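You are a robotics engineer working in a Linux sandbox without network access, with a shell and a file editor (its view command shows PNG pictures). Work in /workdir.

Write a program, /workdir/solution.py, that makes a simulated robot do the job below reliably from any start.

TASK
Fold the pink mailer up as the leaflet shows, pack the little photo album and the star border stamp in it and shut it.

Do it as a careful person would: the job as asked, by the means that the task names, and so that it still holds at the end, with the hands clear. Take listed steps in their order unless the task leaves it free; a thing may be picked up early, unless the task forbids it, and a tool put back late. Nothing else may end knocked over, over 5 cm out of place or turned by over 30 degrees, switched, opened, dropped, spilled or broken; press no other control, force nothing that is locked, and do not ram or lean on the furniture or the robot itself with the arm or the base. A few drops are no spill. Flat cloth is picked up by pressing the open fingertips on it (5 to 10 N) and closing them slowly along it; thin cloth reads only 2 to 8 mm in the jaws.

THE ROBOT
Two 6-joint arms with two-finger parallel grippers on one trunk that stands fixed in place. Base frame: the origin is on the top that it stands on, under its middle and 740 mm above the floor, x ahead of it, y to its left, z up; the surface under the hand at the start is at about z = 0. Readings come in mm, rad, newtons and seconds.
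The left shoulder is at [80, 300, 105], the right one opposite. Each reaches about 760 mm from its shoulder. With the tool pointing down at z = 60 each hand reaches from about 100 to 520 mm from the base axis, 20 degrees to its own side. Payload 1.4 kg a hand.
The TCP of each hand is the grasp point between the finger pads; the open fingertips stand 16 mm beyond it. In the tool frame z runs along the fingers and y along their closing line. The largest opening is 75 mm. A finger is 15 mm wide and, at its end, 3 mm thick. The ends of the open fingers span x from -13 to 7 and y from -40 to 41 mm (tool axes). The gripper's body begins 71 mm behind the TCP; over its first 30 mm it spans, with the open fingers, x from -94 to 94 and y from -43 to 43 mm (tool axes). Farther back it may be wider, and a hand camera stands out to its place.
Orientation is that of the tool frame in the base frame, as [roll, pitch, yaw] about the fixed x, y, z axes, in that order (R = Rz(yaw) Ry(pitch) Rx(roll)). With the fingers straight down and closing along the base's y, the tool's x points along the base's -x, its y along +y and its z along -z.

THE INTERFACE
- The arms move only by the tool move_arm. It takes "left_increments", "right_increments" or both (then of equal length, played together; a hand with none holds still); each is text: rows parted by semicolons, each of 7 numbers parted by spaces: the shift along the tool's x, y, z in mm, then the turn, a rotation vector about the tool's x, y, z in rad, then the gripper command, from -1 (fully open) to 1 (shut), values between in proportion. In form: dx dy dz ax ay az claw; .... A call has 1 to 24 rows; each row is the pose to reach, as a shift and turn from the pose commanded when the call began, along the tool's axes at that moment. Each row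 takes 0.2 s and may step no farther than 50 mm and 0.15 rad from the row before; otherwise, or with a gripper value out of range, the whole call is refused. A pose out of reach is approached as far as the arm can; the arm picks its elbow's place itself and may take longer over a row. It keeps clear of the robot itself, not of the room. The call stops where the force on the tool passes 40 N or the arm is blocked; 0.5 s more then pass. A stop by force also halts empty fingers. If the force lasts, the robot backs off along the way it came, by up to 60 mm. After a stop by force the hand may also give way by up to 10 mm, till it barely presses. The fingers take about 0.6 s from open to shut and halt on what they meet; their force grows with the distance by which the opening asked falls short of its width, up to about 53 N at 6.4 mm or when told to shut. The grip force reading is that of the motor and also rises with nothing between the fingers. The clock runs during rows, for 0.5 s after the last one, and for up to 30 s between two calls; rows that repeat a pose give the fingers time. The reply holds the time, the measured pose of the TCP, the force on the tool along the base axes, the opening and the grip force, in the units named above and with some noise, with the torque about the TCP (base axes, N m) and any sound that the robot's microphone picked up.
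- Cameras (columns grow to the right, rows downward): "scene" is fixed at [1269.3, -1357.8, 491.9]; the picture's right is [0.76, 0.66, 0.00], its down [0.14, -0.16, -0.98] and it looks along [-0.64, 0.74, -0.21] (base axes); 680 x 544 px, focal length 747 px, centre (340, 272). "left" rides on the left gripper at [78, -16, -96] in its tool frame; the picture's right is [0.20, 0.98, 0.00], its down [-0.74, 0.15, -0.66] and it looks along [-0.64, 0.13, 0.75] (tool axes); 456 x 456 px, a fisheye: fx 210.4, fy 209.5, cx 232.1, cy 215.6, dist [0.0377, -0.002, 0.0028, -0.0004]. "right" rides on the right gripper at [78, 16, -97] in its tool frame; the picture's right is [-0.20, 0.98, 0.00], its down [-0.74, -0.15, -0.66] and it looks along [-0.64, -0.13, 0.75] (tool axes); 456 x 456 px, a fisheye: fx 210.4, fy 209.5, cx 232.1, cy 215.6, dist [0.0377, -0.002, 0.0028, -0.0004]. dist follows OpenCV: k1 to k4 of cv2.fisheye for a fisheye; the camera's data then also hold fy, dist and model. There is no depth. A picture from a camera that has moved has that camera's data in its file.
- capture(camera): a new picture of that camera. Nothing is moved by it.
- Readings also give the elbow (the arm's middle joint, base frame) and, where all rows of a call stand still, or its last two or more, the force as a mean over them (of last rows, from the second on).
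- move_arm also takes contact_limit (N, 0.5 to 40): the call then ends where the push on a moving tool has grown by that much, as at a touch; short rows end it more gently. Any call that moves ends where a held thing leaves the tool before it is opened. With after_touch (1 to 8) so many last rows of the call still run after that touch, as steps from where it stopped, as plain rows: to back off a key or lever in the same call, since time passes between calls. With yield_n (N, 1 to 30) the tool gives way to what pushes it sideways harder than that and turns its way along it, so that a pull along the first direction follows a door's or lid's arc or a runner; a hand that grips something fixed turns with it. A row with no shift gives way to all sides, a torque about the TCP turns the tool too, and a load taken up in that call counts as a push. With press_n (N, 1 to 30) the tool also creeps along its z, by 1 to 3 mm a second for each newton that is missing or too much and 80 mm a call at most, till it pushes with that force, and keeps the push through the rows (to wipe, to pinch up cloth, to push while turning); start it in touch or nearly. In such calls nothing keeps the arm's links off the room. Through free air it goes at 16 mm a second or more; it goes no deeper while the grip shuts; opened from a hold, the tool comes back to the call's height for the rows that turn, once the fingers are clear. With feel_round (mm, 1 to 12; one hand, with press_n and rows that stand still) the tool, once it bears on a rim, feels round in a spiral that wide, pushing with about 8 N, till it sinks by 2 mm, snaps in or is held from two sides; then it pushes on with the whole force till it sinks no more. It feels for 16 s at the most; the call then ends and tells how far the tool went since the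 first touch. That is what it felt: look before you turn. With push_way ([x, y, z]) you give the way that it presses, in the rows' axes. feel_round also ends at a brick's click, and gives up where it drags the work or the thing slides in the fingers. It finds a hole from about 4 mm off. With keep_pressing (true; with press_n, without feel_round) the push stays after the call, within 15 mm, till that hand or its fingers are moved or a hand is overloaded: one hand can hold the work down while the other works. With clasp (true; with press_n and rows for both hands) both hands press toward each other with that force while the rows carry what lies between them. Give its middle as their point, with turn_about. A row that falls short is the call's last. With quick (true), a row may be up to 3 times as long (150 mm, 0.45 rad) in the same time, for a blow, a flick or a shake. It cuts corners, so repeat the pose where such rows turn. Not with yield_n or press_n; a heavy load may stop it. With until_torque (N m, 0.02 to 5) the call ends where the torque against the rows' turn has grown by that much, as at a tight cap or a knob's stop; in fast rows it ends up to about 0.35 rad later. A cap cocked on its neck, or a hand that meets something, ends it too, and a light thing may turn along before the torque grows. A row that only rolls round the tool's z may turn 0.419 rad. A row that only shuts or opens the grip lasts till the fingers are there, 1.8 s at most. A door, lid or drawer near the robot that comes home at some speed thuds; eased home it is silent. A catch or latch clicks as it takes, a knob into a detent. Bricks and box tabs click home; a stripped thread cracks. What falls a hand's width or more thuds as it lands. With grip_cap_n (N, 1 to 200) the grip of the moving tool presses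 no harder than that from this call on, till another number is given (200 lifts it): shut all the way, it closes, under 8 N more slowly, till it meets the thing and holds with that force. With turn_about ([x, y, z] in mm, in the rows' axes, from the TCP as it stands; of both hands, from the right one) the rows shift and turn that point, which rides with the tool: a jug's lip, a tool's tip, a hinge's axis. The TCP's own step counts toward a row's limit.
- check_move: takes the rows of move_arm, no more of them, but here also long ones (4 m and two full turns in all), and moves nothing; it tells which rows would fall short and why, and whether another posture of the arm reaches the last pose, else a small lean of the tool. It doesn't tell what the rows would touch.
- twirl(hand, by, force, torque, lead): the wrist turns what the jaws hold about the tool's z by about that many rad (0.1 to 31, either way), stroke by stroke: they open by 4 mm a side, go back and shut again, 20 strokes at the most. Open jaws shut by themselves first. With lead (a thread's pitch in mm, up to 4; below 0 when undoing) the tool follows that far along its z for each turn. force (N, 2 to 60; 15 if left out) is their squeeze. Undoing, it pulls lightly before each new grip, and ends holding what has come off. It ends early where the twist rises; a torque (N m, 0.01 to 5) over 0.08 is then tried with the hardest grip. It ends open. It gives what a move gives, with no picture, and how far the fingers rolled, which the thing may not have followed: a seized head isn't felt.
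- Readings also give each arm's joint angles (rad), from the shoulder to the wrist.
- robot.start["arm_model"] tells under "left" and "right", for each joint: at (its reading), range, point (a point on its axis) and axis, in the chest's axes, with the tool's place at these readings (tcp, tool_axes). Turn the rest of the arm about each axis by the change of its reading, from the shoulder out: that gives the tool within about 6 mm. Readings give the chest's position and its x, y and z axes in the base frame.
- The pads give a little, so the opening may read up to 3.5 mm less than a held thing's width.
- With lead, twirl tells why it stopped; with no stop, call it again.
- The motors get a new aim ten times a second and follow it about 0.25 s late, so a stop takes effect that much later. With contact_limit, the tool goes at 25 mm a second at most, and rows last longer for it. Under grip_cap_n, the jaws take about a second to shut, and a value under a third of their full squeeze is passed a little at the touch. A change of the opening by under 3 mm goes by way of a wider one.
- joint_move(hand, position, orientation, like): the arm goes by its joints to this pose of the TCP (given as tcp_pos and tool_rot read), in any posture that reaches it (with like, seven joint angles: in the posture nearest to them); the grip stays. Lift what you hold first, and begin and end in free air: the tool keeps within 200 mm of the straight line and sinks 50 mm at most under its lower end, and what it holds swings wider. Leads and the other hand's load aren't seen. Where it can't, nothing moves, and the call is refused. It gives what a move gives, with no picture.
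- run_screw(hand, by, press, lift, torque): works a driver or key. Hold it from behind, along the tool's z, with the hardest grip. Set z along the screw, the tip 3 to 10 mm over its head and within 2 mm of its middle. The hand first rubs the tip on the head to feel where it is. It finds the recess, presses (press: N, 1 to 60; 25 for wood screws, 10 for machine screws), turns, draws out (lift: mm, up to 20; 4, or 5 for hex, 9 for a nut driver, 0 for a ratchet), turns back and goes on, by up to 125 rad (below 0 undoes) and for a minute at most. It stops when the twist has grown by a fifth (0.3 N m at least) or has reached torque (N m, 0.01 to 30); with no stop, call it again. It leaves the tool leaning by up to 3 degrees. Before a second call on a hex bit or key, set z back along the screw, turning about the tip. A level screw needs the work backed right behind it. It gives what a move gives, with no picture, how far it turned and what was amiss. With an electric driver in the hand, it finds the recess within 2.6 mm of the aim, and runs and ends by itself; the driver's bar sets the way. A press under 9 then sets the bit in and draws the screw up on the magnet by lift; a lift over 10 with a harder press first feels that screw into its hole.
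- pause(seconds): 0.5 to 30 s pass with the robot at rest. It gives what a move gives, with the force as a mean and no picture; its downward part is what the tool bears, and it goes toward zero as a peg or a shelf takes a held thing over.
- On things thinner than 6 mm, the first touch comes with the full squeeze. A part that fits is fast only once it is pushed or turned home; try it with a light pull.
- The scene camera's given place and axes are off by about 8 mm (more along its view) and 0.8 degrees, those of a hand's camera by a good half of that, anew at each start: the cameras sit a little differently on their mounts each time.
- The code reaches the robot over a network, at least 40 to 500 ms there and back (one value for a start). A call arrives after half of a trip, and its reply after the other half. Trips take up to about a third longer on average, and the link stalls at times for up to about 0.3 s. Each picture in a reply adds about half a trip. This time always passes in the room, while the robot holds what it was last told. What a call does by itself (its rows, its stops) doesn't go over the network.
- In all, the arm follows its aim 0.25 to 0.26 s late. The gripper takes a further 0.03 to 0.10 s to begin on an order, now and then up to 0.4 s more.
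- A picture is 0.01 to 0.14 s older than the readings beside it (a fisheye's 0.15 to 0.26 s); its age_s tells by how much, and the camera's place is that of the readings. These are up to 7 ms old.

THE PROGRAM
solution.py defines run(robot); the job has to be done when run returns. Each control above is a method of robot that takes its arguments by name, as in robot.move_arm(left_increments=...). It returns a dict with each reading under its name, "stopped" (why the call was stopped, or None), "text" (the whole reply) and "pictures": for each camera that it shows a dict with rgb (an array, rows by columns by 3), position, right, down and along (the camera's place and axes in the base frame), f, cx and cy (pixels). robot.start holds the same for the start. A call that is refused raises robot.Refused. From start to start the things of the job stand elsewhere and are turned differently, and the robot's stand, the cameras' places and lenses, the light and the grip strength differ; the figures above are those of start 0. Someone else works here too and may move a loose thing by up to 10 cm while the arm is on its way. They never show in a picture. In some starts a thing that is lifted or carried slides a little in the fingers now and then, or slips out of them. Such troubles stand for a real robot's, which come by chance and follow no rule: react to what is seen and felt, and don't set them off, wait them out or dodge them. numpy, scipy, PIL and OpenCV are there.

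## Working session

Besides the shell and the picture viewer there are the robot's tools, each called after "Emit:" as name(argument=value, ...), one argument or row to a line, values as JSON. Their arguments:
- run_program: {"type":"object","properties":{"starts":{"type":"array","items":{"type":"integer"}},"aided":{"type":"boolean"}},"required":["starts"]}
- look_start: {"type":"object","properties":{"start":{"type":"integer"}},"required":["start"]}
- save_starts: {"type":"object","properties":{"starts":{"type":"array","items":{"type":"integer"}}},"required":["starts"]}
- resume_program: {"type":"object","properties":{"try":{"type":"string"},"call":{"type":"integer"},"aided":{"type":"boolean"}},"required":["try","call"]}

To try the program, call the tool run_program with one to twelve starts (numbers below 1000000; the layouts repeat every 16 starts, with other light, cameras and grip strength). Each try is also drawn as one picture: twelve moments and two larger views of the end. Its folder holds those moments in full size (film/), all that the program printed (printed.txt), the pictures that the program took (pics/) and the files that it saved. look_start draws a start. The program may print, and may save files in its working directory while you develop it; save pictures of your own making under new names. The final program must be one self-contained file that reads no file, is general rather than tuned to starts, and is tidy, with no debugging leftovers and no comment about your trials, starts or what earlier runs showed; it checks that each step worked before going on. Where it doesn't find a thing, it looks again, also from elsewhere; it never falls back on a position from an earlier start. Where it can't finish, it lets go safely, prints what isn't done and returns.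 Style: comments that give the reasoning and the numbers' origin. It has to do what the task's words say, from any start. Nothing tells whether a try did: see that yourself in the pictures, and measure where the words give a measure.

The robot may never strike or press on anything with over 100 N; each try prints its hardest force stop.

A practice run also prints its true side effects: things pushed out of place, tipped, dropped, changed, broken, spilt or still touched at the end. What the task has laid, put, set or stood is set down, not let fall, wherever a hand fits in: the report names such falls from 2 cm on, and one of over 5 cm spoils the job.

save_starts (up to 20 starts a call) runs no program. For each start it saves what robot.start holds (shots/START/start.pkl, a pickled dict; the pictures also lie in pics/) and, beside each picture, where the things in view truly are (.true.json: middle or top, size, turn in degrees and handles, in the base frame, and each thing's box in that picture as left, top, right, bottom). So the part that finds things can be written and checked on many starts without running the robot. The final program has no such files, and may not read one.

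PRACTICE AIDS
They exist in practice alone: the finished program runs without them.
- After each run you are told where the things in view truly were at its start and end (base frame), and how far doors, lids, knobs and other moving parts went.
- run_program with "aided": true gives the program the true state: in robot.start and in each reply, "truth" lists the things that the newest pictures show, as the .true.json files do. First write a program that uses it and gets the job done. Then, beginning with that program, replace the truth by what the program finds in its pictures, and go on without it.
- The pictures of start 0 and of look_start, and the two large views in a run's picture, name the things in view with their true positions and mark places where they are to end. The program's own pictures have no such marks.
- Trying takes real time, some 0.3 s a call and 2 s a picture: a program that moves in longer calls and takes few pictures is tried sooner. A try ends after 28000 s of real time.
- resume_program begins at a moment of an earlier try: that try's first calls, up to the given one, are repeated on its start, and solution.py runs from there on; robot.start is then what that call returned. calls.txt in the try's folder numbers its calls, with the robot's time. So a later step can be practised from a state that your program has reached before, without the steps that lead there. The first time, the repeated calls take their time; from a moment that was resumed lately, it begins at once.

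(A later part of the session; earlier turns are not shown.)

```bash
cd /workdir && ls && wc -l src/* dev/* && cat src/a_core.py src/b_robot.py
```

```text
all_scene.png
dev
geo0.py
leaf.png
m.png
m2.png
old
pics
rect.py
rect9.png
rect_all.png
runs
shots
solution.py
src
start0
top9.png
   105 src/a_core.py
   195 src/b_robot.py
   151 src/c_flat.py
    39 src/d_box.py
    49 src/e_items.py
   175 src/f_fit.py
    97 src/g_job.py
    79 src/h_ready.py
   131 src/i_things.py
   141 src/j_walls.py
   109 src/k_sides.py
    94 src/l_lid.py
    22 src/w_run.py
    10 dev/an1.py
    20 dev/an2.py
    34 dev/an3.py
    41 dev/cal.py
    30 dev/data.py
    76 dev/dbg.py
    52 dev/dry.py
    25 dev/e1.py
    23 dev/e10.py
    22 dev/e11.py
    20 dev/e12.py
    23 dev/e2.py
    15 dev/e3.py
    24 dev/e4.py
    32 dev/e5.py
    16 dev/e6.py
    15 dev/e7.py
    17 dev/e8.py
    31 dev/e9.py
    17 dev/fits.pkl
    72 dev/flatfit.py
    69 dev/geo.py
    35 dev/kin.py
    30 dev/kin2.py
    32 dev/kin3.py
     3 dev/l.sh
    58 dev/lib0.py
     6 dev/mk.sh
    10 dev/mont.py
     5 dev/r.sh
    17 dev/shape.py
   206 dev/st.py
    15 dev/stiff.py
    19 dev/tips.py
  2507 total
import re

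import cv2
import numpy as np
from scipy.ndimage import map_coordinates
from scipy.optimize import least_squares
from scipy.spatial.transform import Rotation

HANDS = ("left", "right")
SIDE = {"left": 1, "right": -1}


class Failed(Exception):
    """A step did not work and trying again did not help."""


# ---------------------------------------------------------------- geometry

def vec(*values):
    return np.array(values, float)


def turn(vector):
    """Rotation matrix of a rotation vector in rad."""
    return cv2.Rodrigues(np.asarray(vector, float))[0]


def turn_of(matrix):
    return Rotation.from_matrix(matrix).as_rotvec()


def rx(degrees):
    return turn([np.radians(degrees), 0, 0])


def ry(degrees):
    return turn([0, np.radians(degrees), 0])


def rz(degrees):
    return turn([0, 0, np.radians(degrees)])


def sin(degrees):
    return np.sin(np.radians(degrees))


def cos(degrees):
    return np.cos(np.radians(degrees))


def nearest_rotation(matrix):
    u, _, v = np.linalg.svd(matrix)
    return u @ v


DOWN = np.diag([-1.0, 1.0, -1.0])

# ---------------------------------------------------------------- the arms

# Link lengths in mm, measured between the joint axes of robot.start["arm_model"].
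ARM_FOOT, SHOULDER_OUT, SHOULDER_UP = vec(60, 300, 0), 20.0, 105.0
UPPER_ARM, FOREARM, FOREARM_BEND, WRIST_LINK = 264.0, 252.3, 0.2402, 74.0
WRIST_TO_TCP = vec(44.2, 0, 166.3)
JOINT_LOW = vec(-2.583, -1.535, 0.035, -1.535, 0.035, -2.059)
JOINT_HIGH = vec(3.019, 2.059, 3.054, 1.535, 3.106, 2.059)
# All poses below are those of the middle of the fingers' end, 16 mm beyond the TCP.
TCP_TO_TIP = vec(0, 0, 16)


def forward(side, q):
    """Fingertip position and tool axes at six joint angles."""
    plane = turn([0, 0, -side * q[0]])
    slopes = vec(q[1], q[1] + q[2] - FOREARM_BEND, q[1] + q[2] + q[3])
    lengths = vec(UPPER_ARM, FOREARM, WRIST_LINK)
    wrist = ARM_FOOT * (1, side, 1) + plane @ vec(
        SHOULDER_OUT + lengths @ np.sin(slopes), 0, SHOULDER_UP + lengths @ np.cos(slopes))
    axes = (plane @ turn([0, slopes[2] - np.pi, 0]) @ turn([side * (q[4] - np.pi / 2), 0, 0])
            @ turn([0, 0, side * q[5]]) @ DOWN)
    return wrist + axes @ (WRIST_TO_TCP + TCP_TO_TIP), axes


def inverse(side, tip, axes):
    """Joint angles, elbow up, for a fingertip pose; out of reach the arm is stretched."""
    wrist = tip - axes @ (WRIST_TO_TCP + TCP_TO_TIP) - ARM_FOOT * (1, side, 1)
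    bearing = np.arctan2(wrist[1], wrist[0])
    local = turn([0, 0, -bearing]) @ axes @ DOWN
    pitch = np.arctan2(local[0, 2], local[2, 2]) + np.pi
    lean, roll = -np.arcsin(local[1, 2]), np.arctan2(local[1, 0], local[1, 1])
    out = np.hypot(*wrist[:2]) - SHOULDER_OUT - WRIST_LINK * np.sin(pitch)
    up = wrist[2] - SHOULDER_UP - WRIST_LINK * np.cos(pitch)
    bend = np.arccos(np.clip((out ** 2 + up ** 2 - UPPER_ARM ** 2 - FOREARM ** 2)
                             / (2 * UPPER_ARM * FOREARM), -1, 1))
    shoulder = np.arctan2(out, up) - np.arctan2(FOREARM * np.sin(bend), UPPER_ARM + FOREARM * np.cos(bend))
    elbow = bend + FOREARM_BEND
    return vec(-side * bearing, shoulder, elbow, pitch - shoulder - elbow, np.pi / 2 + side * lean, side * roll)


def gravity_load(side, q):
    """Rough torque of the arm's weight on each joint in N m; the joints give in proportion."""
    def energy(a):
        slopes = vec(a[1], a[1] + a[2] - FOREARM_BEND, a[1] + a[2] + a[3])
        # Weight times lever of all that each link carries, for links of about 1 kg each.
        return vec(7.8, 4.7, 1.05) @ np.cos(slopes) + 0.5 * forward(side, a)[1][2, 2]
    return np.array([(energy(q) - energy(q + step)) / 1e-4 for step in 1e-4 * np.eye(6)])


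# The hand cameras as the interface gives them: place from the fingertip, and right, down, along.
CAMERA_PLACE = {"left": vec(78, -16.3, -112.7), "right": vec(78, 16.3, -112.3)}
CAMERA_AXES = {hand: nearest_rotation(np.array([[side * 0.203, 0.979, 0], [-0.739, side * 0.153, -0.656],
                                                [-0.643, side * 0.133, 0.754]]).T)
               for hand, side in SIDE.items()}
# A finger ends in a chisel edge from tool x = -6 (heel) to 7 (toe, on the camera's side).
TOE = vec(7, 0, 0)
WIDE = 75.0
# Joint stiffness in N m per rad, from the readings' torque against the lag behind the command.
STIFFNESS = vec(350, 400, 350, 14, 13.5, 10)


def pushing(side, tip, axes, force):
    """The pose to command so that the fingertip, held at this pose, pushes with this force."""
    q = inverse(side, tip, axes)
    torque = [(forward(side, q + step)[0] - forward(side, q - step)[0]) @ force / 0.2 for step in 1e-4 * np.eye(6)]
    return forward(side, q + torque / STIFFNESS)


class View:
    """A picture with its camera."""

    def __init__(self, picture, arm=None):
        self.lens, self.arm = picture, arm
        self.rgb = cv2.GaussianBlur(np.asarray(picture["rgb"], np.float32), (0, 0), 0.6)
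        self.bright = self.rgb.mean(2)
        # Pink has more red than its green and blue call for; white, grey, wood and tan have not.
        self.pink = self.rgb @ np.float32([1, -1.7, 0.7])
        # Dark pixels are the robot's own parts or lie outside the picture, and so tell nothing.
        lit = self.bright > 0.42 * np.percentile(self.bright, 95)
        self.votes = np.where(self.pink > 0.2 * self.bright + 3, 1.0, -1.0 * lit)
        self.place = np.array(picture["position"], float)
        self.axes = nearest_rotation(np.stack([picture[k] for k in ("right", "down", "along")], 1))
        if arm:
            axes = self.axes @ CAMERA_AXES[arm.name].T
            self.read = self.place - axes @ CAMERA_PLACE[arm.name], axes
            self.correct()

    def correct(self):
        tip, axes = self.arm.true_pose(*self.read)
        self.place, self.axes = tip + axes @ self.arm.camera_place, axes @ self.arm.camera_axes

    def pixels(self, points, shift=None):
        """Where points show; shift moves the camera by three angles (degrees) and three lengths."""
        place, axes = self.shifted(shift)
        x, y, z = np.moveaxis((points - place) @ axes, -1, 0)
        if self.arm:
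            aside = np.hypot(x, y) + 1e-9
            scale = self.bent(np.arctan2(aside, z)) / aside
        else:
            scale = 1 / np.maximum(z, 1)
        lens = self.lens
        return np.stack([lens["cx"] + lens["f"] * scale * x, lens["cy"] + lens.get("fy", lens["f"]) * scale * y], -1)

    def shifted(self, shift):
        if shift is None:
            return self.place, self.axes
        return self.place + shift[3:], turn(np.radians(shift[:3])) @ self.axes

    def bent(self, angle):
        return angle * np.polyval([*self.lens["dist"][::-1], 1], angle ** 2)

    def sample(self, layer, pixels):
        return map_coordinates(layer, [pixels[..., 1], pixels[..., 0]], order=1)


class Link:
    """The robot, its newest readings and the number of clicks that it has heard."""

    def __init__(self, robot):
        self.robot, self.readings, self.clicks = robot, dict(robot.start), 0

    def call(self, control, **arguments):
        try:
            reply = getattr(self.robot, control)(**arguments)
        except self.robot.Refused as refusal:
            raise Failed("the robot refused a move: %s" % refusal)
        self.readings.update(reply)
        self.clicks += "".join(re.findall("heard:.*", reply["text"])).count("click")
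        return reply


class Arm:
    """Turns readings into true poses, and moves along true poses: (fingertip, tool axes, opening)."""

    def __init__(self, link, name):
        self.link, self.name, self.side = link, name, SIDE[name]
        self.set_errors(np.zeros(18))
        # Rows count from the commanded pose, which is known exactly only after a joint move.
        self.sent, self.exact, self.opening = self.read(), False, np.clip(self.gap(), 0, WIDE)

    def set_errors(self, errors):
        """Joint offsets (degrees), give (degrees per N m), camera turn (degrees) and shift (mm)."""
        self.errors, self.offset, self.give = errors, np.radians(errors[:6]), np.radians(errors[6:12])
        self.camera_axes = turn(np.radians(errors[12:15])) @ CAMERA_AXES[self.name]
        self.camera_place = CAMERA_PLACE[self.name] + errors[15:18]

    def true_pose(self, tip, axes):
        q = inverse(self.side, tip, axes)
        return forward(self.side, q + self.offset + self.give * gravity_load(self.side, q))

    def command_for(self, tip, axes):
        q = inverse(self.side, tip, axes)
        q = q - self.offset - self.give * gravity_load(self.side, q)
        return forward(self.side, np.clip(q, JOINT_LOW + 0.02, JOINT_HIGH - 0.02))

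    def reading(self, what):
        return self.link.readings[self.name + "_" + what]

    def read(self):
        axes = Rotation.from_euler("xyz", self.reading("tool_rot")).as_matrix()
        return vec(*self.reading("tcp_pos")) + axes @ TCP_TO_TIP, axes

    def pose(self):
        return self.true_pose(*self.read())

    def aim(self):
        return self.true_pose(*self.sent)

    def gap(self):
        return self.reading("opening")

    def picture(self):
        return View(self.link.call("capture", camera=self.name)["pictures"][self.name], self)

    def move(self, *way, step=35.0, swing=0.13, rest=0, **options):
        """Go through the poses in rows of at most step mm and swing rad, then rest for so many rows."""
        rows = [(*self.aim(), self.opening)]
        for end in way:
            tip, axes, opening = rows[-1]
            shift, twist, grip = end[0] - tip, turn_of(end[1] @ axes.T), end[2] - opening
            count = np.ceil(max(np.linalg.norm(shift) / step, np.linalg.norm(twist) / swing, abs(grip) / 25, 1))
            rows += [(tip + part * shift, turn(part * twist) @ axes, opening + part * grip)
                     for part in np.arange(1, count + 1) / count]
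        rows = rows[1:] + rows[-1:] * rest
        while rows:
            rows = rows[self.play(rows[:24], options):]

    def increments(self, rows):
        origin, frame = self.sent
        lines = []
        for tip, axes, opening in rows:
            tip, axes = self.command_for(tip, axes)
            row = *frame.T @ (tip - axes @ TCP_TO_TIP - origin) + TCP_TO_TIP, *turn_of(frame.T @ axes)
            lines.append(" ".join("%.5f" % value for value in (*row, np.clip(1 - 2 * opening / WIDE, -1, 1))))
        return {self.name + "_increments": "; ".join(lines)}

    def play(self, rows, options):
        """Send rows and tell how many of them are done."""
        reply = self.link.call("move_arm", **self.increments(rows), **options)
        if not reply["stopped"] and "out of reach" not in reply["text"]:
            self.sent, self.opening = self.command_for(*rows[-1][:2]), rows[-1][2]
            return len(rows)
        self.sent, self.exact = self.read(), False
        # Card that only brushes past both fingers counts as a held thing that has left them.
        brushed = re.search(r"stopped in row (\d+).*held thing left", reply["text"])
        if not brushed:
            raise Failed("the %s arm was stopped: %s" % (self.name, reply["stopped"] or "out of reach"))
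        return max(1, int(brushed[1]) - 1)

    def arc(self, tip, axes, opening):
        """A way to this pose on which the joints turn evenly, so that it leads round the arm's foot."""
        begin, end = inverse(self.side, *self.aim()), inverse(self.side, tip, axes)
        count = int(np.clip(abs(end - begin).max() / 0.2, 0, 20)) + 2
        poses = [forward(self.side, q) for q in np.linspace(begin, end, count)[:-1]] + [(tip, axes)]
        heights = np.linspace(poses[0][0][2], tip[2], count)
        return [(vec(*tip[:2], z), axes, opening) for (tip, axes), z in zip(poses, heights)][1:]

    def reaches(self, *way):
        return "every row is in reach" in self.link.call("check_move", **self.increments(way))["text"]

    def travel(self, tip, axes, opening):
        """Go to a pose in free air and come to rest there."""
        if np.linalg.norm(tip - self.aim()[0]) > 1:
            self.move(*self.arc(tip, axes, opening), step=44, swing=0.14, rest=2)
        if not self.exact:
            tip, axes = self.sent
            self.link.call("joint_move", hand=self.name, position=(tip - axes @ TCP_TO_TIP).tolist(),
                           orientation=Rotation.from_matrix(axes).as_euler("xyz").tolist())
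            self.exact = True

    def feel_down(self, depth):
        """Sink by up to this depth till the fingers bear on something, and tell the fingertip's height there."""
        tip, axes = self.aim()
        idle = self.reading("contact_force")[2]
        for sunk in np.arange(3, depth, 3):
            self.move((tip - (0, 0, sunk), axes, self.opening))
            force, height = self.reading("contact_force")[2] - idle, self.pose()[0][2]
            # Friction alone can read as such a force, but it doesn't hold the hand above its aim.
            if force > 6 and height > tip[2] - sunk + 1.5:
                # The links bend by 0.13 mm for each newton, which the motors don't read.
                return height + 0.13 * force
        raise Failed("the %s hand felt no table" % self.name)
```

```bash
cd /workdir && cat src/g_job.py src/h_ready.py src/i_things.py
```

```text
# ---------------------------------------------------------------- hands at the mailer

# Poses at the mailer are written for the left hand in the mailer's frame; the right one mirrors them.

def across(tilt=0, lean=0):
    """Fingers that close along y, the hand tilted to its own side and leaning to the front (degrees)."""
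    return rx(-tilt) @ ry(lean) @ DOWN


def along(tilt=0, lean=0):
    """The same for fingers that close along x; the camera is then on the hand's own side."""
    return ry(lean) @ rx(-tilt) @ rz(-90) @ DOWN


def rear_pad(opening):
    """The end of the rear (or, across, of the inner) finger in tool axes."""
    return vec(0, -opening / 2, 0)


# Two places to look from, clear of the standing lid and of a hand on the front wall, and one to wait at.
OUTLOOKS = (((20, 85, 130), along(20)), ((25, 45, 185), along(22)))
WAITING = (20, 200, 140), along(30)
BASE = vec(0, 0, 0)


class Hand(Arm):
    def __init__(self, job, name):
        super().__init__(job.link, name)
        self.job, self.mirror = job, np.diag([1.0, self.side, 1.0])
        # Point and axes at which it pins the mailer to the table by the front wall, if it does.
        self.hold = None

    def at(self, point, axes, opening=0, part=(0, 0, 0), push=None, where=None):
        """The pose that has this part of the tool at this point, pushing with this force."""
        where = self.job.where if where is None else where
        frame = rz(where[2]) @ self.mirror
        pose = vec(*where[:2], 0) + frame @ (point - axes @ part), frame @ axes @ self.mirror
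        return (*(pose if push is None else pushing(self.side, *pose, frame @ push)), opening)

    def local(self):
        """Where the hand is, as point and axes for at()."""
        (tip, axes), frame = self.pose(), rz(self.job.where[2]) @ self.mirror
        return frame.T @ (tip - vec(*self.job.where[:2], 0)), frame.T @ axes @ self.mirror

    def wait(self):
        self.travel(*self.at(*WAITING, where=self.job.home))

    def withdraw(self, opening=40):
        """Stop pushing, open, and back out along the fingers."""
        tip, axes = self.pose()
        self.move((tip, axes, self.opening), (tip, axes, opening), (tip - 85 * axes[:, 2], axes, opening),
                  grip_cap_n=200)

    def check_pinch(self, what):
        # The card reads 1.7 to 2.7 mm in the shut jaws.
        if not 0.8 < self.gap() < 5:
            raise Failed("%s isn't between the fingers" % what)

    def carry(self, where):
        """Take the pinched mailer to another place, just clear of the table."""
        point, axes = self.local()
        self.move(self.at(point + (0, 0, 6), axes), self.at(point + (0, 0, 6), axes, where=where),
                  self.at(point, axes, where=where), step=15, swing=0.06)
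        self.job.where = where


class Job:
    """What is known of the mailer and the things to pack."""

    def __init__(self, robot):
        self.link = Link(robot)
        self.hands = self.left, self.right = [Hand(self, name) for name in HANDS]
        self.left.other, self.right.other = self.right, self.left
        self.where, self.home, self.angles, self.places = None, None, {}, {}

    def nearer_hand(self, y):
        return self.left if y > 0 else self.right

    def inside(self, place):
        """A place in the mailer's frame."""
        return rz(-self.where[2]) @ (place - self.where)

    def dwell(self, seconds):
        self.link.call("pause", seconds=seconds)

    def look(self, hand, unknown, doubt=25, outlooks=OUTLOOKS):
        """Measure the mailer's place and the unknown angles, each within its range."""
        for span in (doubt, 120):
            for outlook in outlooks:
                hand.travel(*hand.at(*outlook))
                where, angles, support, _ = fit_mailer([hand.picture()], self.where, self.angles, unknown, span)
                if support.mean() > 0.4:
                    self.where, self.angles = where, angles
                    return angles
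        raise Failed("the mailer doesn't look as it should")


# ---------------------------------------------------------------- getting ready

# The postures of the work to come, in which each hand measures its errors against the flat blank.
# The first five are high enough for an arm that isn't calibrated yet.
SIGHTINGS = [((10, 150, 130), along(20)), ((70, 40, 70), along(0, -15)), ((70, 60, 150), across(10, -10)),
             ((20, 110, 100), across(45)), ((60, 160, 80), rz(45) @ across(0, 10)),
             ((0, 85, 45), across(0, 20)), ((-50, 110, 30), across(45)), ((-65, 60, 35), along(20, -30)),
             ((55, 58, 30), along(32)), ((20, 120, 45), along(42)), ((-45, 80, 125), along(42, -10)),
             ((-30, 20, 185), along(30)), ((0, 10, 60), along())]


def find_blank(job):
    for y in (230, 150, 300):
        for hand in job.hands:
            hand.travel(*hand.at((300, y, 170), rz((y - 300) / 4) @ across(0, -10), where=BASE))
        where, score = search_blank([hand.picture() for hand in job.hands])
        if score > 0.3:
            return where
    raise Failed("the flat mailer isn't to be seen")


def measure_arms(job, sightings, touch):
    """Calibrate both arms on the flat blank, from poses round the working place."""
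    shots, touches = [], []
    for hand in job.hands:
        hand.other.wait()
        views = []
        for sighting in sightings:
            hand.travel(*hand.at(*sighting, where=job.home))
            views.append(hand.picture())
        if touch:
            # Tilted, the finger touches with its toe, and that fixes the camera's distance from it.
            hand.move(hand.at((10, 30, 13), along(10), part=TOE), step=20)
            hand.feel_down(30)
            touches.append(hand.picture())
            hand.move(hand.at((10, 40, 50), along(10)))
        fits = [(view, fit_camera(view, job.where) or fit_camera(view, search_blank([view])[0]))
                for view in views + touches[-1:]]
        fits = [(view, fit) for view, fit in fits if fit]
        if len(fits) < 0.6 * len(views):
            raise Failed("the blank's outline doesn't show")
        shots += fits
    hand.wait()
    job.where, misses = calibrate(job.hands, shots, touches, job.where)
    if np.percentile(misses, 80) > 6:
        raise Failed("the pictures of the blank don't agree")


def survey(job):
    job.where = find_blank(job)
    # Both arms work best 285 mm ahead. There is surely room beside the place where the blank lies,
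    # so the work stays a little toward that side.
    job.home = vec(285, np.clip(0.3 * job.where[1], -60, 60), 0)
    measure_arms(job, SIGHTINGS[:5], touch=False)


def slide_blank(job):
    """Slide the flat blank between the arms under a fingertip, which grips it a little better than the table does."""
    hand = job.nearer_hand(job.where[1])
    for _ in range(7):
        job.look(hand, {}, 60)
        # It stays 30 mm short of the working place, so that its front wall is on the table.
        off = job.home[:2] - (30, 0) - job.where[:2]
        if (abs(off) < 22).all():
            return
        hand.move(hand.at((-10, 0, 16), along()), step=25)
        point = vec(-10, 0, hand.feel_down(35) - 4)
        # The blank follows the finger for about three quarters of its way.
        hand.move(hand.at(point, along(), where=job.where + vec(*off / 0.85, 0)), step=15)
        job.where = job.where + vec(*off, 0)
        hand.withdraw(0)
    raise Failed("the blank doesn't slide")


def settle(job):
    slide_blank(job)
    measure_arms(job, SIGHTINGS, touch=True)


# ---------------------------------------------------------------- handling the things to pack

# True matches of a thing's top score 0.59 and more, false ones less than 0.5.
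MATCH = 0.54
# The fingertips' height over a held thing's underside; it keeps the gripper clear of the mailer's walls.
GRIP_HEIGHT = 8
# Poses in the base frame from which the camera looks inward, outward and ahead.
LOOKOUTS = (((300, 200, 140), along(20)), ((260, 215, 170), rz(80) @ DOWN), ((320, 290, 170), across(0, -5)))


def find(job, item):
    for lookout in LOOKOUTS:
        for hand in job.hands[::-1] if item is ALBUM else job.hands:
            hand.travel(*hand.at(*lookout, WIDE, where=BASE))
            score, place = item.search(hand.picture())
            if score > MATCH:
                job.places[item] = place
                return
    raise Failed("the %s isn't to be seen" % item.name)


def hand_for(job, item):
    if item not in job.places:
        find(job, item)
    return job.nearer_hand(job.places[item][1] - job.home[1])


def grasp_pose(place, grasp, height, opening):
    """The pose at a thing; a grasp is a half turn or none, and a lean away from the camera's side."""
    frame = rz(place[2] + grasp[0])
    # The pads widen toward the heel, so their middle is 8 mm from that of the fingers' end.
    return vec(*place[:2], height) + frame @ (-8, 0, 0), frame @ across(0, grasp[1]), opening


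def choose_grasp(hand, place):
    """Upright if it can be; close to the arm's foot the camera needs a lean to clear the shoulder."""
    def joints(grasp):
        return inverse(hand.side, *grasp_pose(place, grasp, 70, WIDE)[:2])

    for lean in (0, -12, 15, 30):
        for grasp in sorted(((0, lean), (180, lean)), key=lambda grasp: abs(joints(grasp)[5])):
            if ((JOINT_LOW + 0.1 < joints(grasp)) & (joints(grasp) < JOINT_HIGH - 0.1)).all() and hand.reaches(
                    *hand.arc(*grasp_pose(place, grasp, 70, WIDE)), grasp_pose(place, grasp, 0, WIDE)):
                return grasp
    raise Failed("the hand can't get at it")


def pick_up(job, hand, item):
    """Pick a thing up from the table, and tell the hand's lean."""
    # Somebody may move it, so it has to show twice at the same place, with the hand right above it.
    for tries in range(6):
        grasp = choose_grasp(hand, job.places[item])
        hand.travel(*grasp_pose(job.places[item], grasp, 70, WIDE))
        score, place = item.search(hand.picture(), job.places[item], (190, 190))
        if score < MATCH:
            del job.places[item]
            raise Failed("the %s isn't where it was" % item.name)
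        off = place - job.places[item]
        off[2] = (off[2] + 90) % 180 - 90
        place = job.places[item] = job.places[item] + off
        if tries and (abs(off) < 4).all():
            break
    hand.move(grasp_pose(place, grasp, 30, WIDE), step=25)
    hand.move(grasp_pose(place, grasp, 12, WIDE), step=9)
    height = hand.feel_down(30) + GRIP_HEIGHT
    hand.move(grasp_pose(place, grasp, height, WIDE), grasp_pose(place, grasp, height, 0), rest=3, grip_cap_n=30)
    check_held(hand, item)
    hand.move(grasp_pose(place, grasp, height + 15, 0), step=12)
    return grasp[1]


def check_held(hand, item):
    if abs(hand.gap() - item.size[1]) > 5:
        raise Failed("the %s isn't between the fingers" % item.name)


def let_go_of(hand, item):
    tip, axes = hand.aim()
    opening = item.size[1] + 10
    hand.move((tip, axes, opening), (tip, axes, opening), (tip + (0, 0, 70), axes, opening),
              step=24, rest=2, grip_cap_n=200)


def set_aside(job, hand, item, lean):
    """Set the held thing down beyond the 340 mm from the mailer's middle in which the hands work low."""
    place = vec(275, job.home[1] + hand.side * (350 + item.size[1] / 2), 0)
    hand.move(*hand.arc(*grasp_pose(place, (0, lean), 24, 0)), step=25)
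    check_held(hand, item)
    hand.move(grasp_pose(place, (0, lean), hand.feel_down(36), 0))
    let_go_of(hand, item)
    job.places[item] = place


def make_room(job, item):
    hand = hand_for(job, item)
    _, y, angle = job.places[item]
    if abs(y - job.home[1]) - abs(rz(angle)[1]) @ item.size / 2 < 335:
        set_aside(job, hand, item, pick_up(job, hand, item))
    hand.wait()


def pack(job, item, floor):
    """Lay a thing into the middle of the mailer, along its length, on what reaches up to this height."""
    hand = hand_for(job, item)
    hand.other.wait()
    job.look(hand, {})
    hand.wait()
    lean = pick_up(job, hand, item)
    if lean:
        set_aside(job, hand, item, lean)
        lean = pick_up(job, hand, item)
    axes = along(-lean)
    hand.move(*hand.arc(*hand.at((15, 205, 24), axes)), step=25)
    check_held(hand, item)
    job.look(hand.other, {}, outlooks=(WAITING, *OUTLOOKS))
    hand.other.wait()
    hand.move(hand.at((5, 185, 92), axes), hand.at((-2, 8, 92), axes), step=25, rest=2)
    check_held(hand, item)
    # It may have slid along the pads.
    score, place = item.search(hand.picture(), job.where, (110, 110), 92 - GRIP_HEIGHT)
    y = 8 - hand.side * np.clip(job.inside(place)[1], -25, 25) * (score > MATCH)
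    hand.move(hand.at((-2, y, 88), axes), hand.at((-2, y, floor + GRIP_HEIGHT + 6), axes), step=15)
    hand.move(hand.at((-2, y, hand.feel_down(20)), axes))
    let_go_of(hand, item)
    score, place = item.search(hand.picture(), job.where, (110, 110), floor)
    if score < MATCH or (abs(job.inside(place)[:2]) > (25, 20)).any():
        raise Failed("the %s doesn't lie in the mailer" % item.name)
    hand.move(hand.at((15, 60, 130), along(10), WIDE))
    hand.wait()
```

```bash
cd /workdir && cat src/j_walls.py src/k_sides.py src/l_lid.py src/w_run.py
```

```text
# ---------------------------------------------------------------- front and back walls

# A crease that is held at an angle for 8 s keeps about 0.62 of what that angle is above 7 degrees.
# So a wall or an ear that is to stay at a right angle is folded to about 145 degrees first.
CREASING_TIME = 8
WALL = 62.0
FRONT_CREASE, BACK_CREASE = vec(56.5, 0, CARD / 2), vec(-56.5, 0, CARD / 2)


def lift_front(job):
    """Lift the front wall's edge off the table: one finger pins the base, the other pad rolls the edge up."""
    # The hand leans back along the blank's x; the arm toward which that points does it more easily.
    hand = job.nearer_hand(-job.where[2])
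    hand.other.wait()

    def pose(lean, z, opening):
        point = 49 - 5 * sin(lean), 40, z - 8 * sin(lean) ** 2
        return hand.at(point, along(0, -lean), opening, rear_pad(WIDE))

    # The edge slips off the pad at first, but each try leaves it higher for the next one.
    for _ in range(9):
        if job.look(hand, {"front": (0, 100)}, outlooks=(((45, 55, 90), along(10)), *OUTLOOKS))["front"] > 28:
            return
        # The lean of 2.5 degrees makes up for the card under the rear finger; 8 mm too low gives 20 N.
        hand.move(pose(-2.5, 70, WIDE), pose(-2.5, 9, WIDE), step=25)
        hand.move(pose(-2.5, -7, WIDE), step=8)
        hand.move(pose(-2.5, -7, 50), rest=1, grip_cap_n=14)
        hand.move(*[pose(lean, -7, 45) for lean in (10, 20, 30, 40, 50, 58)], swing=0.1)
        if hand.gap() > 48:
            job.dwell(CREASING_TIME)
        hand.move(pose(58, 11, WIDE), pose(46, 34, WIDE), pose(20, 80, WIDE), grip_cap_n=200)
    raise Failed("the front wall doesn't come off the table")


def pinch_front(job, hand):
    """Shut the fingers on the front wall, which stands it upright; gives the hand's tilt."""
    # Beside a finished side wall the fingers have to keep above that wall.
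    y, z, tilt = (42, 40, 42) if job.angles.get(("inner", hand.side), 0) > 60 else (58, 17, 32)
    first = min(90, job.look(hand, {"front": (20, 100)})["front"])
    z = max(z, 9 + WALL * (1 - sin(first)))

    def pose(angle, slack=0, above=0):
        # The wall's edge doesn't slide on the pad, so the hand rises with it.
        opening = min(WIDE, 4 + WALL * cos(angle) + slack)
        point = 54.5 - slack / 3, y + above / 3, z - WALL * (1 - sin(angle)) + above
        return hand.at(point, along(tilt), opening, rear_pad(opening))

    hand.move(pose(first, 24, 65), pose(first, 24), step=20)
    hand.move(*map(pose, np.linspace(first, 90, 10)), rest=2, grip_cap_n=25)
    hand.move((*pose(90)[:2], 0), rest=1, grip_cap_n=200)
    hand.check_pinch("the front wall")
    job.angles["front"] = 88
    return tilt


def release_front(hand):
    point, axes = hand.local()
    # The wall may spring outward.
    hand.move(hand.at(point, axes), hand.at(point + (12, 0, 2), axes, 64), hand.at(point + (12, 22, 70), axes, 64))
    hand.hold = None


def start_back(job):
    """The back wall has no free edge, so it is held down and the base is swung over it by the front wall."""
    hand = job.nearer_hand(-job.where[2])
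    other = hand.other
    other.wait()
    pinch_front(job, hand)
    # Farther ahead, the swinging hand keeps clear of the robot's mast.
    hand.carry(job.home + (45, 20 * hand.side, -3 * hand.side))
    job.look(other, {})
    point, axes = hand.local()

    def toe(point, push=None):
        return other.at(point, along(18, -30), 0, TOE, push)

    def swung(angle, inward=0, onward=0):
        # The hand leans much less than the base; the front wall's crease gives the rest.
        lean = ry(np.interp(angle, (0, 90, 145), (0, -12, -48)))
        crease = BACK_CREASE + ry(-angle) @ (FRONT_CREASE - BACK_CREASE)
        return hand.at(crease + lean @ (point - FRONT_CREASE), lean @ axes, push=ry(-angle) @ (-inward, 0, onward))

    other.move(toe((-88, 72, 70)), toe((-80, 72, 8)), step=30)
    other.move(toe((-80, 72, 1)), toe((-80, 72, 2), (3, 0, -14)), step=5)
    hand.move(*[swung(angle, 0, 2) for angle in range(0, 61, 10)], swung(70, 2, 2.5), swung(80, 4, 3), swung(95, 6, 3),
              step=15)
    hand.check_pinch("the front wall")
    # From here on the base itself presses the crease to the table.
    other.move(toe((-84, 72, 8)), toe((-110, 95, 30)), toe((-115, 150, 60)), other.at((-100, 220, 155), along(15)))
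    other.wait()
    hand.move(*[swung(angle, 5, 3) for angle in range(100, 131, 10)], swung(138, 3, 5), step=15)
    job.dwell(CREASING_TIME)
    hand.move(*map(swung, range(130, -1, -10)), step=20)
    hand.check_pinch("the front wall")
    hand.carry(job.home)
    release_front(hand)
    if job.look(hand, {"front": (20, 100), "back": (0, 100)})["back"] < 40:
        raise Failed("the back wall hasn't come up")


def behind_wing(hand, back, y=112):
    """The finger behind the lid's wing, with the back wall at this angle."""
    return hand.at(BACK_CREASE + ry(back - 90) @ (-6, y, 120), along(45, back - 90))


def nudge_back(job, hand, angle):
    """Push the back wall up by the lid. Up to the angle that it was creased for, it stays where it is put."""
    below = job.angles["back"] - 14
    hand.move(hand.at((0, 185, 135), along(40)), behind_wing(hand, below, 165), behind_wing(hand, below),
              behind_wing(hand, (below + angle) / 2), behind_wing(hand, angle), behind_wing(hand, 68), step=30)


def crease_back(job):
    """Fold the back wall far over the base while the other hand holds a side down."""
    hand = job.nearer_hand(job.where[1])
    other = hand.other
    walls = {"front": (20, 100), "back": (30, 110)}
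    hand.wait()
    job.look(other, walls)
    other.move(other.at((0, 185, 75), along(40), 60), other.at((0, 180, 8), along(40), 60, TOE), step=30)
    other.move(other.at((0, 180, 1), along(40), 60, TOE), other.at((0, 180, 2), along(40), 60, TOE, (0, 0, -10)), step=8)
    job.look(hand, walls)

    def pose(angle, force=0):
        inward = vec(sin(angle), 0, cos(angle))
        point = BACK_CREASE + (-48 * cos(angle), 50, 48 * sin(angle)) - 3.5 * inward
        return hand.at(point, along(27, np.interp(angle, (75, 110), (-48, -25))), 0, TOE, force * inward)

    nudge_back(job, hand, 100)
    hand.move(pose(60), *[pose(angle, 2) for angle in range(75, 136, 12)], step=15)
    # The ears meet the side panels at 135 degrees, so the last ten take more force.
    hand.move(pose(150, 6), pose(155, 10), pose(157, 14), step=6)
    job.dwell(1.5 * CREASING_TIME)
    hand.move(*map(pose, range(135, 59, -15)), behind_wing(hand, 60), behind_wing(hand, 70, 165), step=20)
    other.move(other.at((0, 180, 8), along(40), 60, TOE), other.at((0, 185, 85), along(40), 60))
    other.wait()
    hand.wait()
    if job.look(hand, walls)["back"] < 77:
        raise Failed("the back wall doesn't stay up")


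# ---------------------------------------------------------------- the side walls

def pin_front(job, hand):
    """Hold the mailer on the table by its front wall. At 88 degrees it lets the ears and inner walls pass."""
    if not hand.hold:
        hand.other.wait()
        axes = along(pinch_front(job, hand), 2)
        hand.hold = hand.local()[0], axes
        hand.move(hand.at(hand.hold[0] - (0, 0, 2), axes, push=(0, 0, -8)), step=8)


def ear_pose(hand, end, angle):
    """The finger against the outside of the front (end 1) or back (end -1) ear."""
    if end > 0:
        radius, clear, z, axes = 38, 3 + 4 * abs(cos(angle)), 32, along(42)
    else:
        # Under the lid's wing the hand has to be flat and low.
        beyond = np.clip((angle - 90) / 65, 0, 1)
        radius, clear, z, axes = 38 + 4 * beyond, 3 + 8 * abs(cos(angle)), 16 - 2 * beyond, rz(15 * beyond) @ across(45)
    x, y, _ = rz(angle) @ (clear, radius, 0) + (FRONT_CREASE[0], 85, 0)
    return hand.at((end * x, y, z), axes)


def fold_ears(job, hand):
    pin_front(job, hand.other)
    ears = {("front ear", hand.side): (-30, 120), ("back ear", hand.side): (-30, 120)}
    ways_in = ([((0, 190, 150), along(42)), ((79, 117, 100), along(42))],
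               [((0, 160, 100), along(42)), ((-30, 155, 40), across(45)), ((-84, 148, 16), across(45)),
                ((-84, 128, 16), across(45))])
    job.look(hand, ears)
    for ear, end, way_in in zip(ears, (1, -1), ways_in):
        if job.angles[ear] < 65:
            hand.move(*[hand.at(*pose) for pose in way_in], step=30)
            hand.move(*[ear_pose(hand, end, angle) for angle in range(-25, 156, 12)], step=20)
            job.dwell(CREASING_TIME)
            way_out = [ear_pose(hand, end, angle) for angle in (130, 100, 70)]
            hand.move(*way_out, (hand.at((0, 150, 80), DOWN)[0], way_out[-1][1], 0))
    hand.wait()
    job.look(hand, ears)
    if min(job.angles[ear] for ear in ears) < 65:
        raise Failed("an ear doesn't stay in")


def raise_side(job, hand):
    """Tip the mailer so that a finger gets under the side's end, and stand that side up against the ears."""
    other, axes = hand.other, across(52)
    point, upright = other.local()[0], other.hold[1]
    hand.move(hand.at((10, 240, 50), axes), hand.at((10, 240, 9), axes), step=30)
    # It tips about the far edge of whatever lies on the table on the holding hand's side.
    edge = vec(0, 90 if job.angles.get(("inner", other.side), 0) > 60 else 220, 0)
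    other.move(other.at(edge + rx(-6) @ (point - edge) + (0, 0, 6), rx(-6) @ upright), step=15)
    hand.move(hand.at((10, 203, 9), axes), step=15)
    other.move(other.at(point, upright), other.at(point, upright, push=(0, 0, -10)), step=15)
    for angles in (range(10, 91, 10), ()):
        # The mailer is where the hand that holds it has come to.
        job.where = job.where + (other.pose()[0] - other.at(point, upright)[0]) * (1, 1, 0)
        hand.move(*[hand.at(vec(0, 88.2, CARD / 2) + rx(angle) @ (0, 112, -4), axes) for angle in angles], step=20)


def roll_over(hand):
    """Lead the inner wall over the ears and down with the inner finger; the outer one backs the outer wall."""
    def pose(angle):
        radius, tilt = np.interp(angle, (0, 90, 135), (48, 45, 36)), np.interp(angle, (0, 90, 135), (52, 15, 0))
        point = vec(-4, 88 - 6.6 * angle / 180, 65) + rx(angle) @ (0, 2, radius)
        opening = max(0, np.interp(angle, (0, 60, 115, 150), (90, 106, 104, 94)) - point[1])
        # Leaning to the front keeps the camera off the lid.
        return hand.at(point, across(tilt, np.interp(angle, (0, 70), (0, 20))), opening, rear_pad(opening))

    hand.move(*map(pose, range(15, 136, 15)), step=10, swing=0.1)


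def latch(job, hand):
    """Pinch the two walls together, then roll the wrist inward, which draws the tabs down into their slots."""
    def pose(tilt, opening):
        return hand.at((2, 90.5, 63), across(-tilt, 20), opening, (0, opening / 2, -26.6))

    clicks = job.link.clicks
    hand.move(pose(8, 40), pose(9, 27), step=10, swing=0.1, rest=2)
    for most in (11, 14, 14):
        hand.move(pose(9, 21), pose(6, 16), pose(3, 12), pose(0, 8), pose(-1, 4), rest=2, grip_cap_n=200)
        hand.move(*[(*pose(tilt, 10 + 0.45 * tilt)[:2], 0) for tilt in np.linspace(0, most, 4)], rest=2, grip_cap_n=15)
        hand.move(pose(6, 26), pose(-4, 26), rest=1, grip_cap_n=200)
        if job.link.clicks >= clicks + 2:
            return
    raise Failed("the tabs haven't clicked")


def fold_side(job, hand):
    pin_front(job, hand.other)
    if job.look(hand, {"back": (60, 100)})["back"] < 85:
        nudge_back(job, hand, 95)
        hand.move(behind_wing(hand, 70, 165))
    hand.wait()
    raise_side(job, hand)
    roll_over(hand)
    latch(job, hand)
    # A press on the wall's top squares it.
    axes = across(0, 10)
    hand.move(hand.at((18, 84, 85), axes, 26), hand.at((18, 84, 85), axes), hand.at((18, 84, 72), axes, 0, TOE))
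    hand.move(hand.at((18, 84, 66), axes, 0, TOE, (0, 0, -16)), step=4, rest=3)
    hand.move(hand.at((18, 84, 72), axes, 0, TOE), hand.at((45, 110, 110), axes))
    hand.wait()
    release_front(hand.other)
    hand.other.wait()
    job.angles.update({(name, hand.side): 90 for name in ("front ear", "back ear", "outer", "top", "inner")})
    if job.look(hand, {"front": (60, 100), "back": (60, 100)})["front"] < 75:
        raise Failed("the side wall doesn't hold the front wall")


# ---------------------------------------------------------------- the lid

FLAP_CREASE = -229.0
WINGS = ("wing", 1), ("wing", -1)


def on_panel_at(name, point, angles):
    """Where a point of the flat blank is, and how its panel is turned, at these angles."""
    axes, origin = panel_frames(angles)[name]
    return axes @ point + origin, axes


def flap_pose(job, hand, y, tilt, angle, opening=0, back=0):
    point, axes = on_panel_at("flap", (FLAP_CREASE - 22, y, CARD / 2), {**job.angles, "flap": angle})
    return hand.at(point, axes @ along(tilt, -90), opening, (0, 0, back))


def pinch_flap(job, hand, y, tilt):
    angle = job.look(hand, {"lid": (-15, 25), "flap": (-20, 70)})["flap"]
    hand.move(hand.at((10, 140, 235), along(40), 40), flap_pose(job, hand, y, tilt, angle, 40, 85),
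              flap_pose(job, hand, y, tilt, angle, 40), flap_pose(job, hand, y, tilt, angle), step=30, rest=2)
    hand.check_pinch("the flap")


def fold_wing(job, hand):
    """Sweep a wing flat against the standing lid, which the other hand holds by the flap."""
    wing = "wing", hand.side
    hand.wait()
    pinch_flap(job, hand.other, 35, 40)

    def pose(angle):
        point, _ = on_panel_at(("wing", 1), (-183, 120.2, -3 - 3 * abs(sin(angle))), {**job.angles, ("wing", 1): angle})
        return hand.at(point, along(45, np.interp(angle, (45, 160), (-14, 20))))

    hand.move(hand.at((0, 190, 150), along(45, -14)), hand.at((-90, 165, 140), along(45, -14)), pose(-22), step=30)
    hand.move(*map(pose, range(-10, 171, 15)), step=20)
    job.dwell(CREASING_TIME)
    hand.move(*map(pose, (140, 110, 80)), hand.at((0, 170, 140), along(45)))
    hand.other.withdraw()
    hand.other.move(hand.other.at((10, 140, 235), along(40), 40))
    hand.other.wait()
    if job.look(hand, {wing: (0, 130)})[wing] < 85:
        raise Failed("the wing doesn't stay folded")


def bend_flap(job, hand):
    """Turn the mailer a little, so that the wrist can lean far enough forward, and give the flap its first bend."""
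    other = hand.other
    other.wait()
    pinch_flap(job, hand, -10, 48)
    hand.carry(vec(260, job.home[1], 15 * hand.side))
    job.look(other, {}, outlooks=(((30, 150, 130), along(30)), WAITING))
    other.move(other.at((0, 140, 110), across(35)), other.at((0, 85, 74), across(35)), step=30)
    other.move(other.at((0, 85, 66), across(35)), other.at((0, 85, 67), across(35), push=(0, 0, -10)), step=4)
    hand.move(*[flap_pose(job, hand, -10, 48, angle) for angle in np.linspace(job.angles["flap"], 85, 7)], swing=0.08)
    job.dwell(CREASING_TIME / 2)
    hand.move(*[flap_pose(job, hand, -10, 48, *rest) for rest in ((65,), (47,), (45, 40), (45, 40, 85))])


def shut_lid(job):
    """Bring the lid down with the flap held in between two fingers, so that it passes inside the front wall."""
    hand = job.nearer_hand(job.where[1])
    bend_flap(job, hand)

    def astride(lid, flap, on_lid=40, on_flap=42, above=0):
        """The fingers on the lid and on the flap, at these distances from the crease between them."""
        angles = {"back": 88, "lid": lid, "flap": flap}
        rear, _ = on_panel_at("lid", (FLAP_CREASE + on_lid, 0, 0), angles)
        front, _ = on_panel_at("flap", (FLAP_CREASE - on_flap, 0, 0), angles)
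        span = np.linalg.norm(front - rear)
        lean = np.clip(np.degrees(np.arcsin((rear - front)[2] / span)), -35, 32)
        return hand.at(front + ry(lean) @ (0, 0, above), along(35, lean), span, TOE - rear_pad(span))

    def on_top(lid, push=None):
        point, _ = on_panel_at("lid", (FLAP_CREASE + 22, 0, 0), {"back": 90, "lid": lid})
        return hand.at(point, along(30, -12), 40, TOE + rear_pad(40), push)

    hand.move(astride(-2, 45, 30, 45, 35), astride(-2, 45, 30, 45, 3), step=30)
    hand.move(*[astride(0, flap, 35, 44) for flap in (60, 75, 90, 105, 120, 135)], step=12)
    job.dwell(CREASING_TIME / 2)
    hand.move(*[astride(lid, 132) for lid in (10, 20, 30, 40, 50, 58)], step=12)
    hand.move(astride(66, 122, 40, 38), astride(75, 108, 34, 24), step=8)
    hand.move(on_top(80), on_top(90), step=6)
    hand.move(on_top(92, (0, 0, -6)), step=4, rest=5)
    hand.move(on_top(90), on_top(75), hand.at((25, 60, 130), along(25), 40), step=15)
    hand.other.withdraw(0)
    hand.other.wait()
    job.angles.update(lid=95, flap=85)
    angles = job.look(hand, {"lid": (30, 100), "flap": (0, 110)})
    if angles["back"] + angles["lid"] < 174 or angles["flap"] < 50:
        raise Failed("the lid isn't shut")
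    hand.wait()


# ---------------------------------------------------------------- the job

def plan(job):
    """The steps in the leaflet's order."""
    return [("find the mailer", survey),
            ("clear the album out of the way", make_room, ALBUM),
            ("clear the stamp out of the way", make_room, STAMP),
            ("lay the blank ready", settle),
            ("fold the front wall up", lift_front),
            ("fold the back wall up", start_back),
            ("crease the back wall", crease_back),
            ("fold the left ears in", fold_ears, job.left),
            ("fold and lock the left wall", fold_side, job.left),
            ("fold the right ears in", fold_ears, job.right),
            ("fold and lock the right wall", fold_side, job.right),
            ("pack the album", pack, ALBUM, CARD),
            ("pack the stamp", pack, STAMP, CARD + ALBUM.size[2]),
            ("fold the right wing", fold_wing, job.right),
            ("fold the left wing", fold_wing, job.left),
            ("shut the lid", shut_lid)]
```

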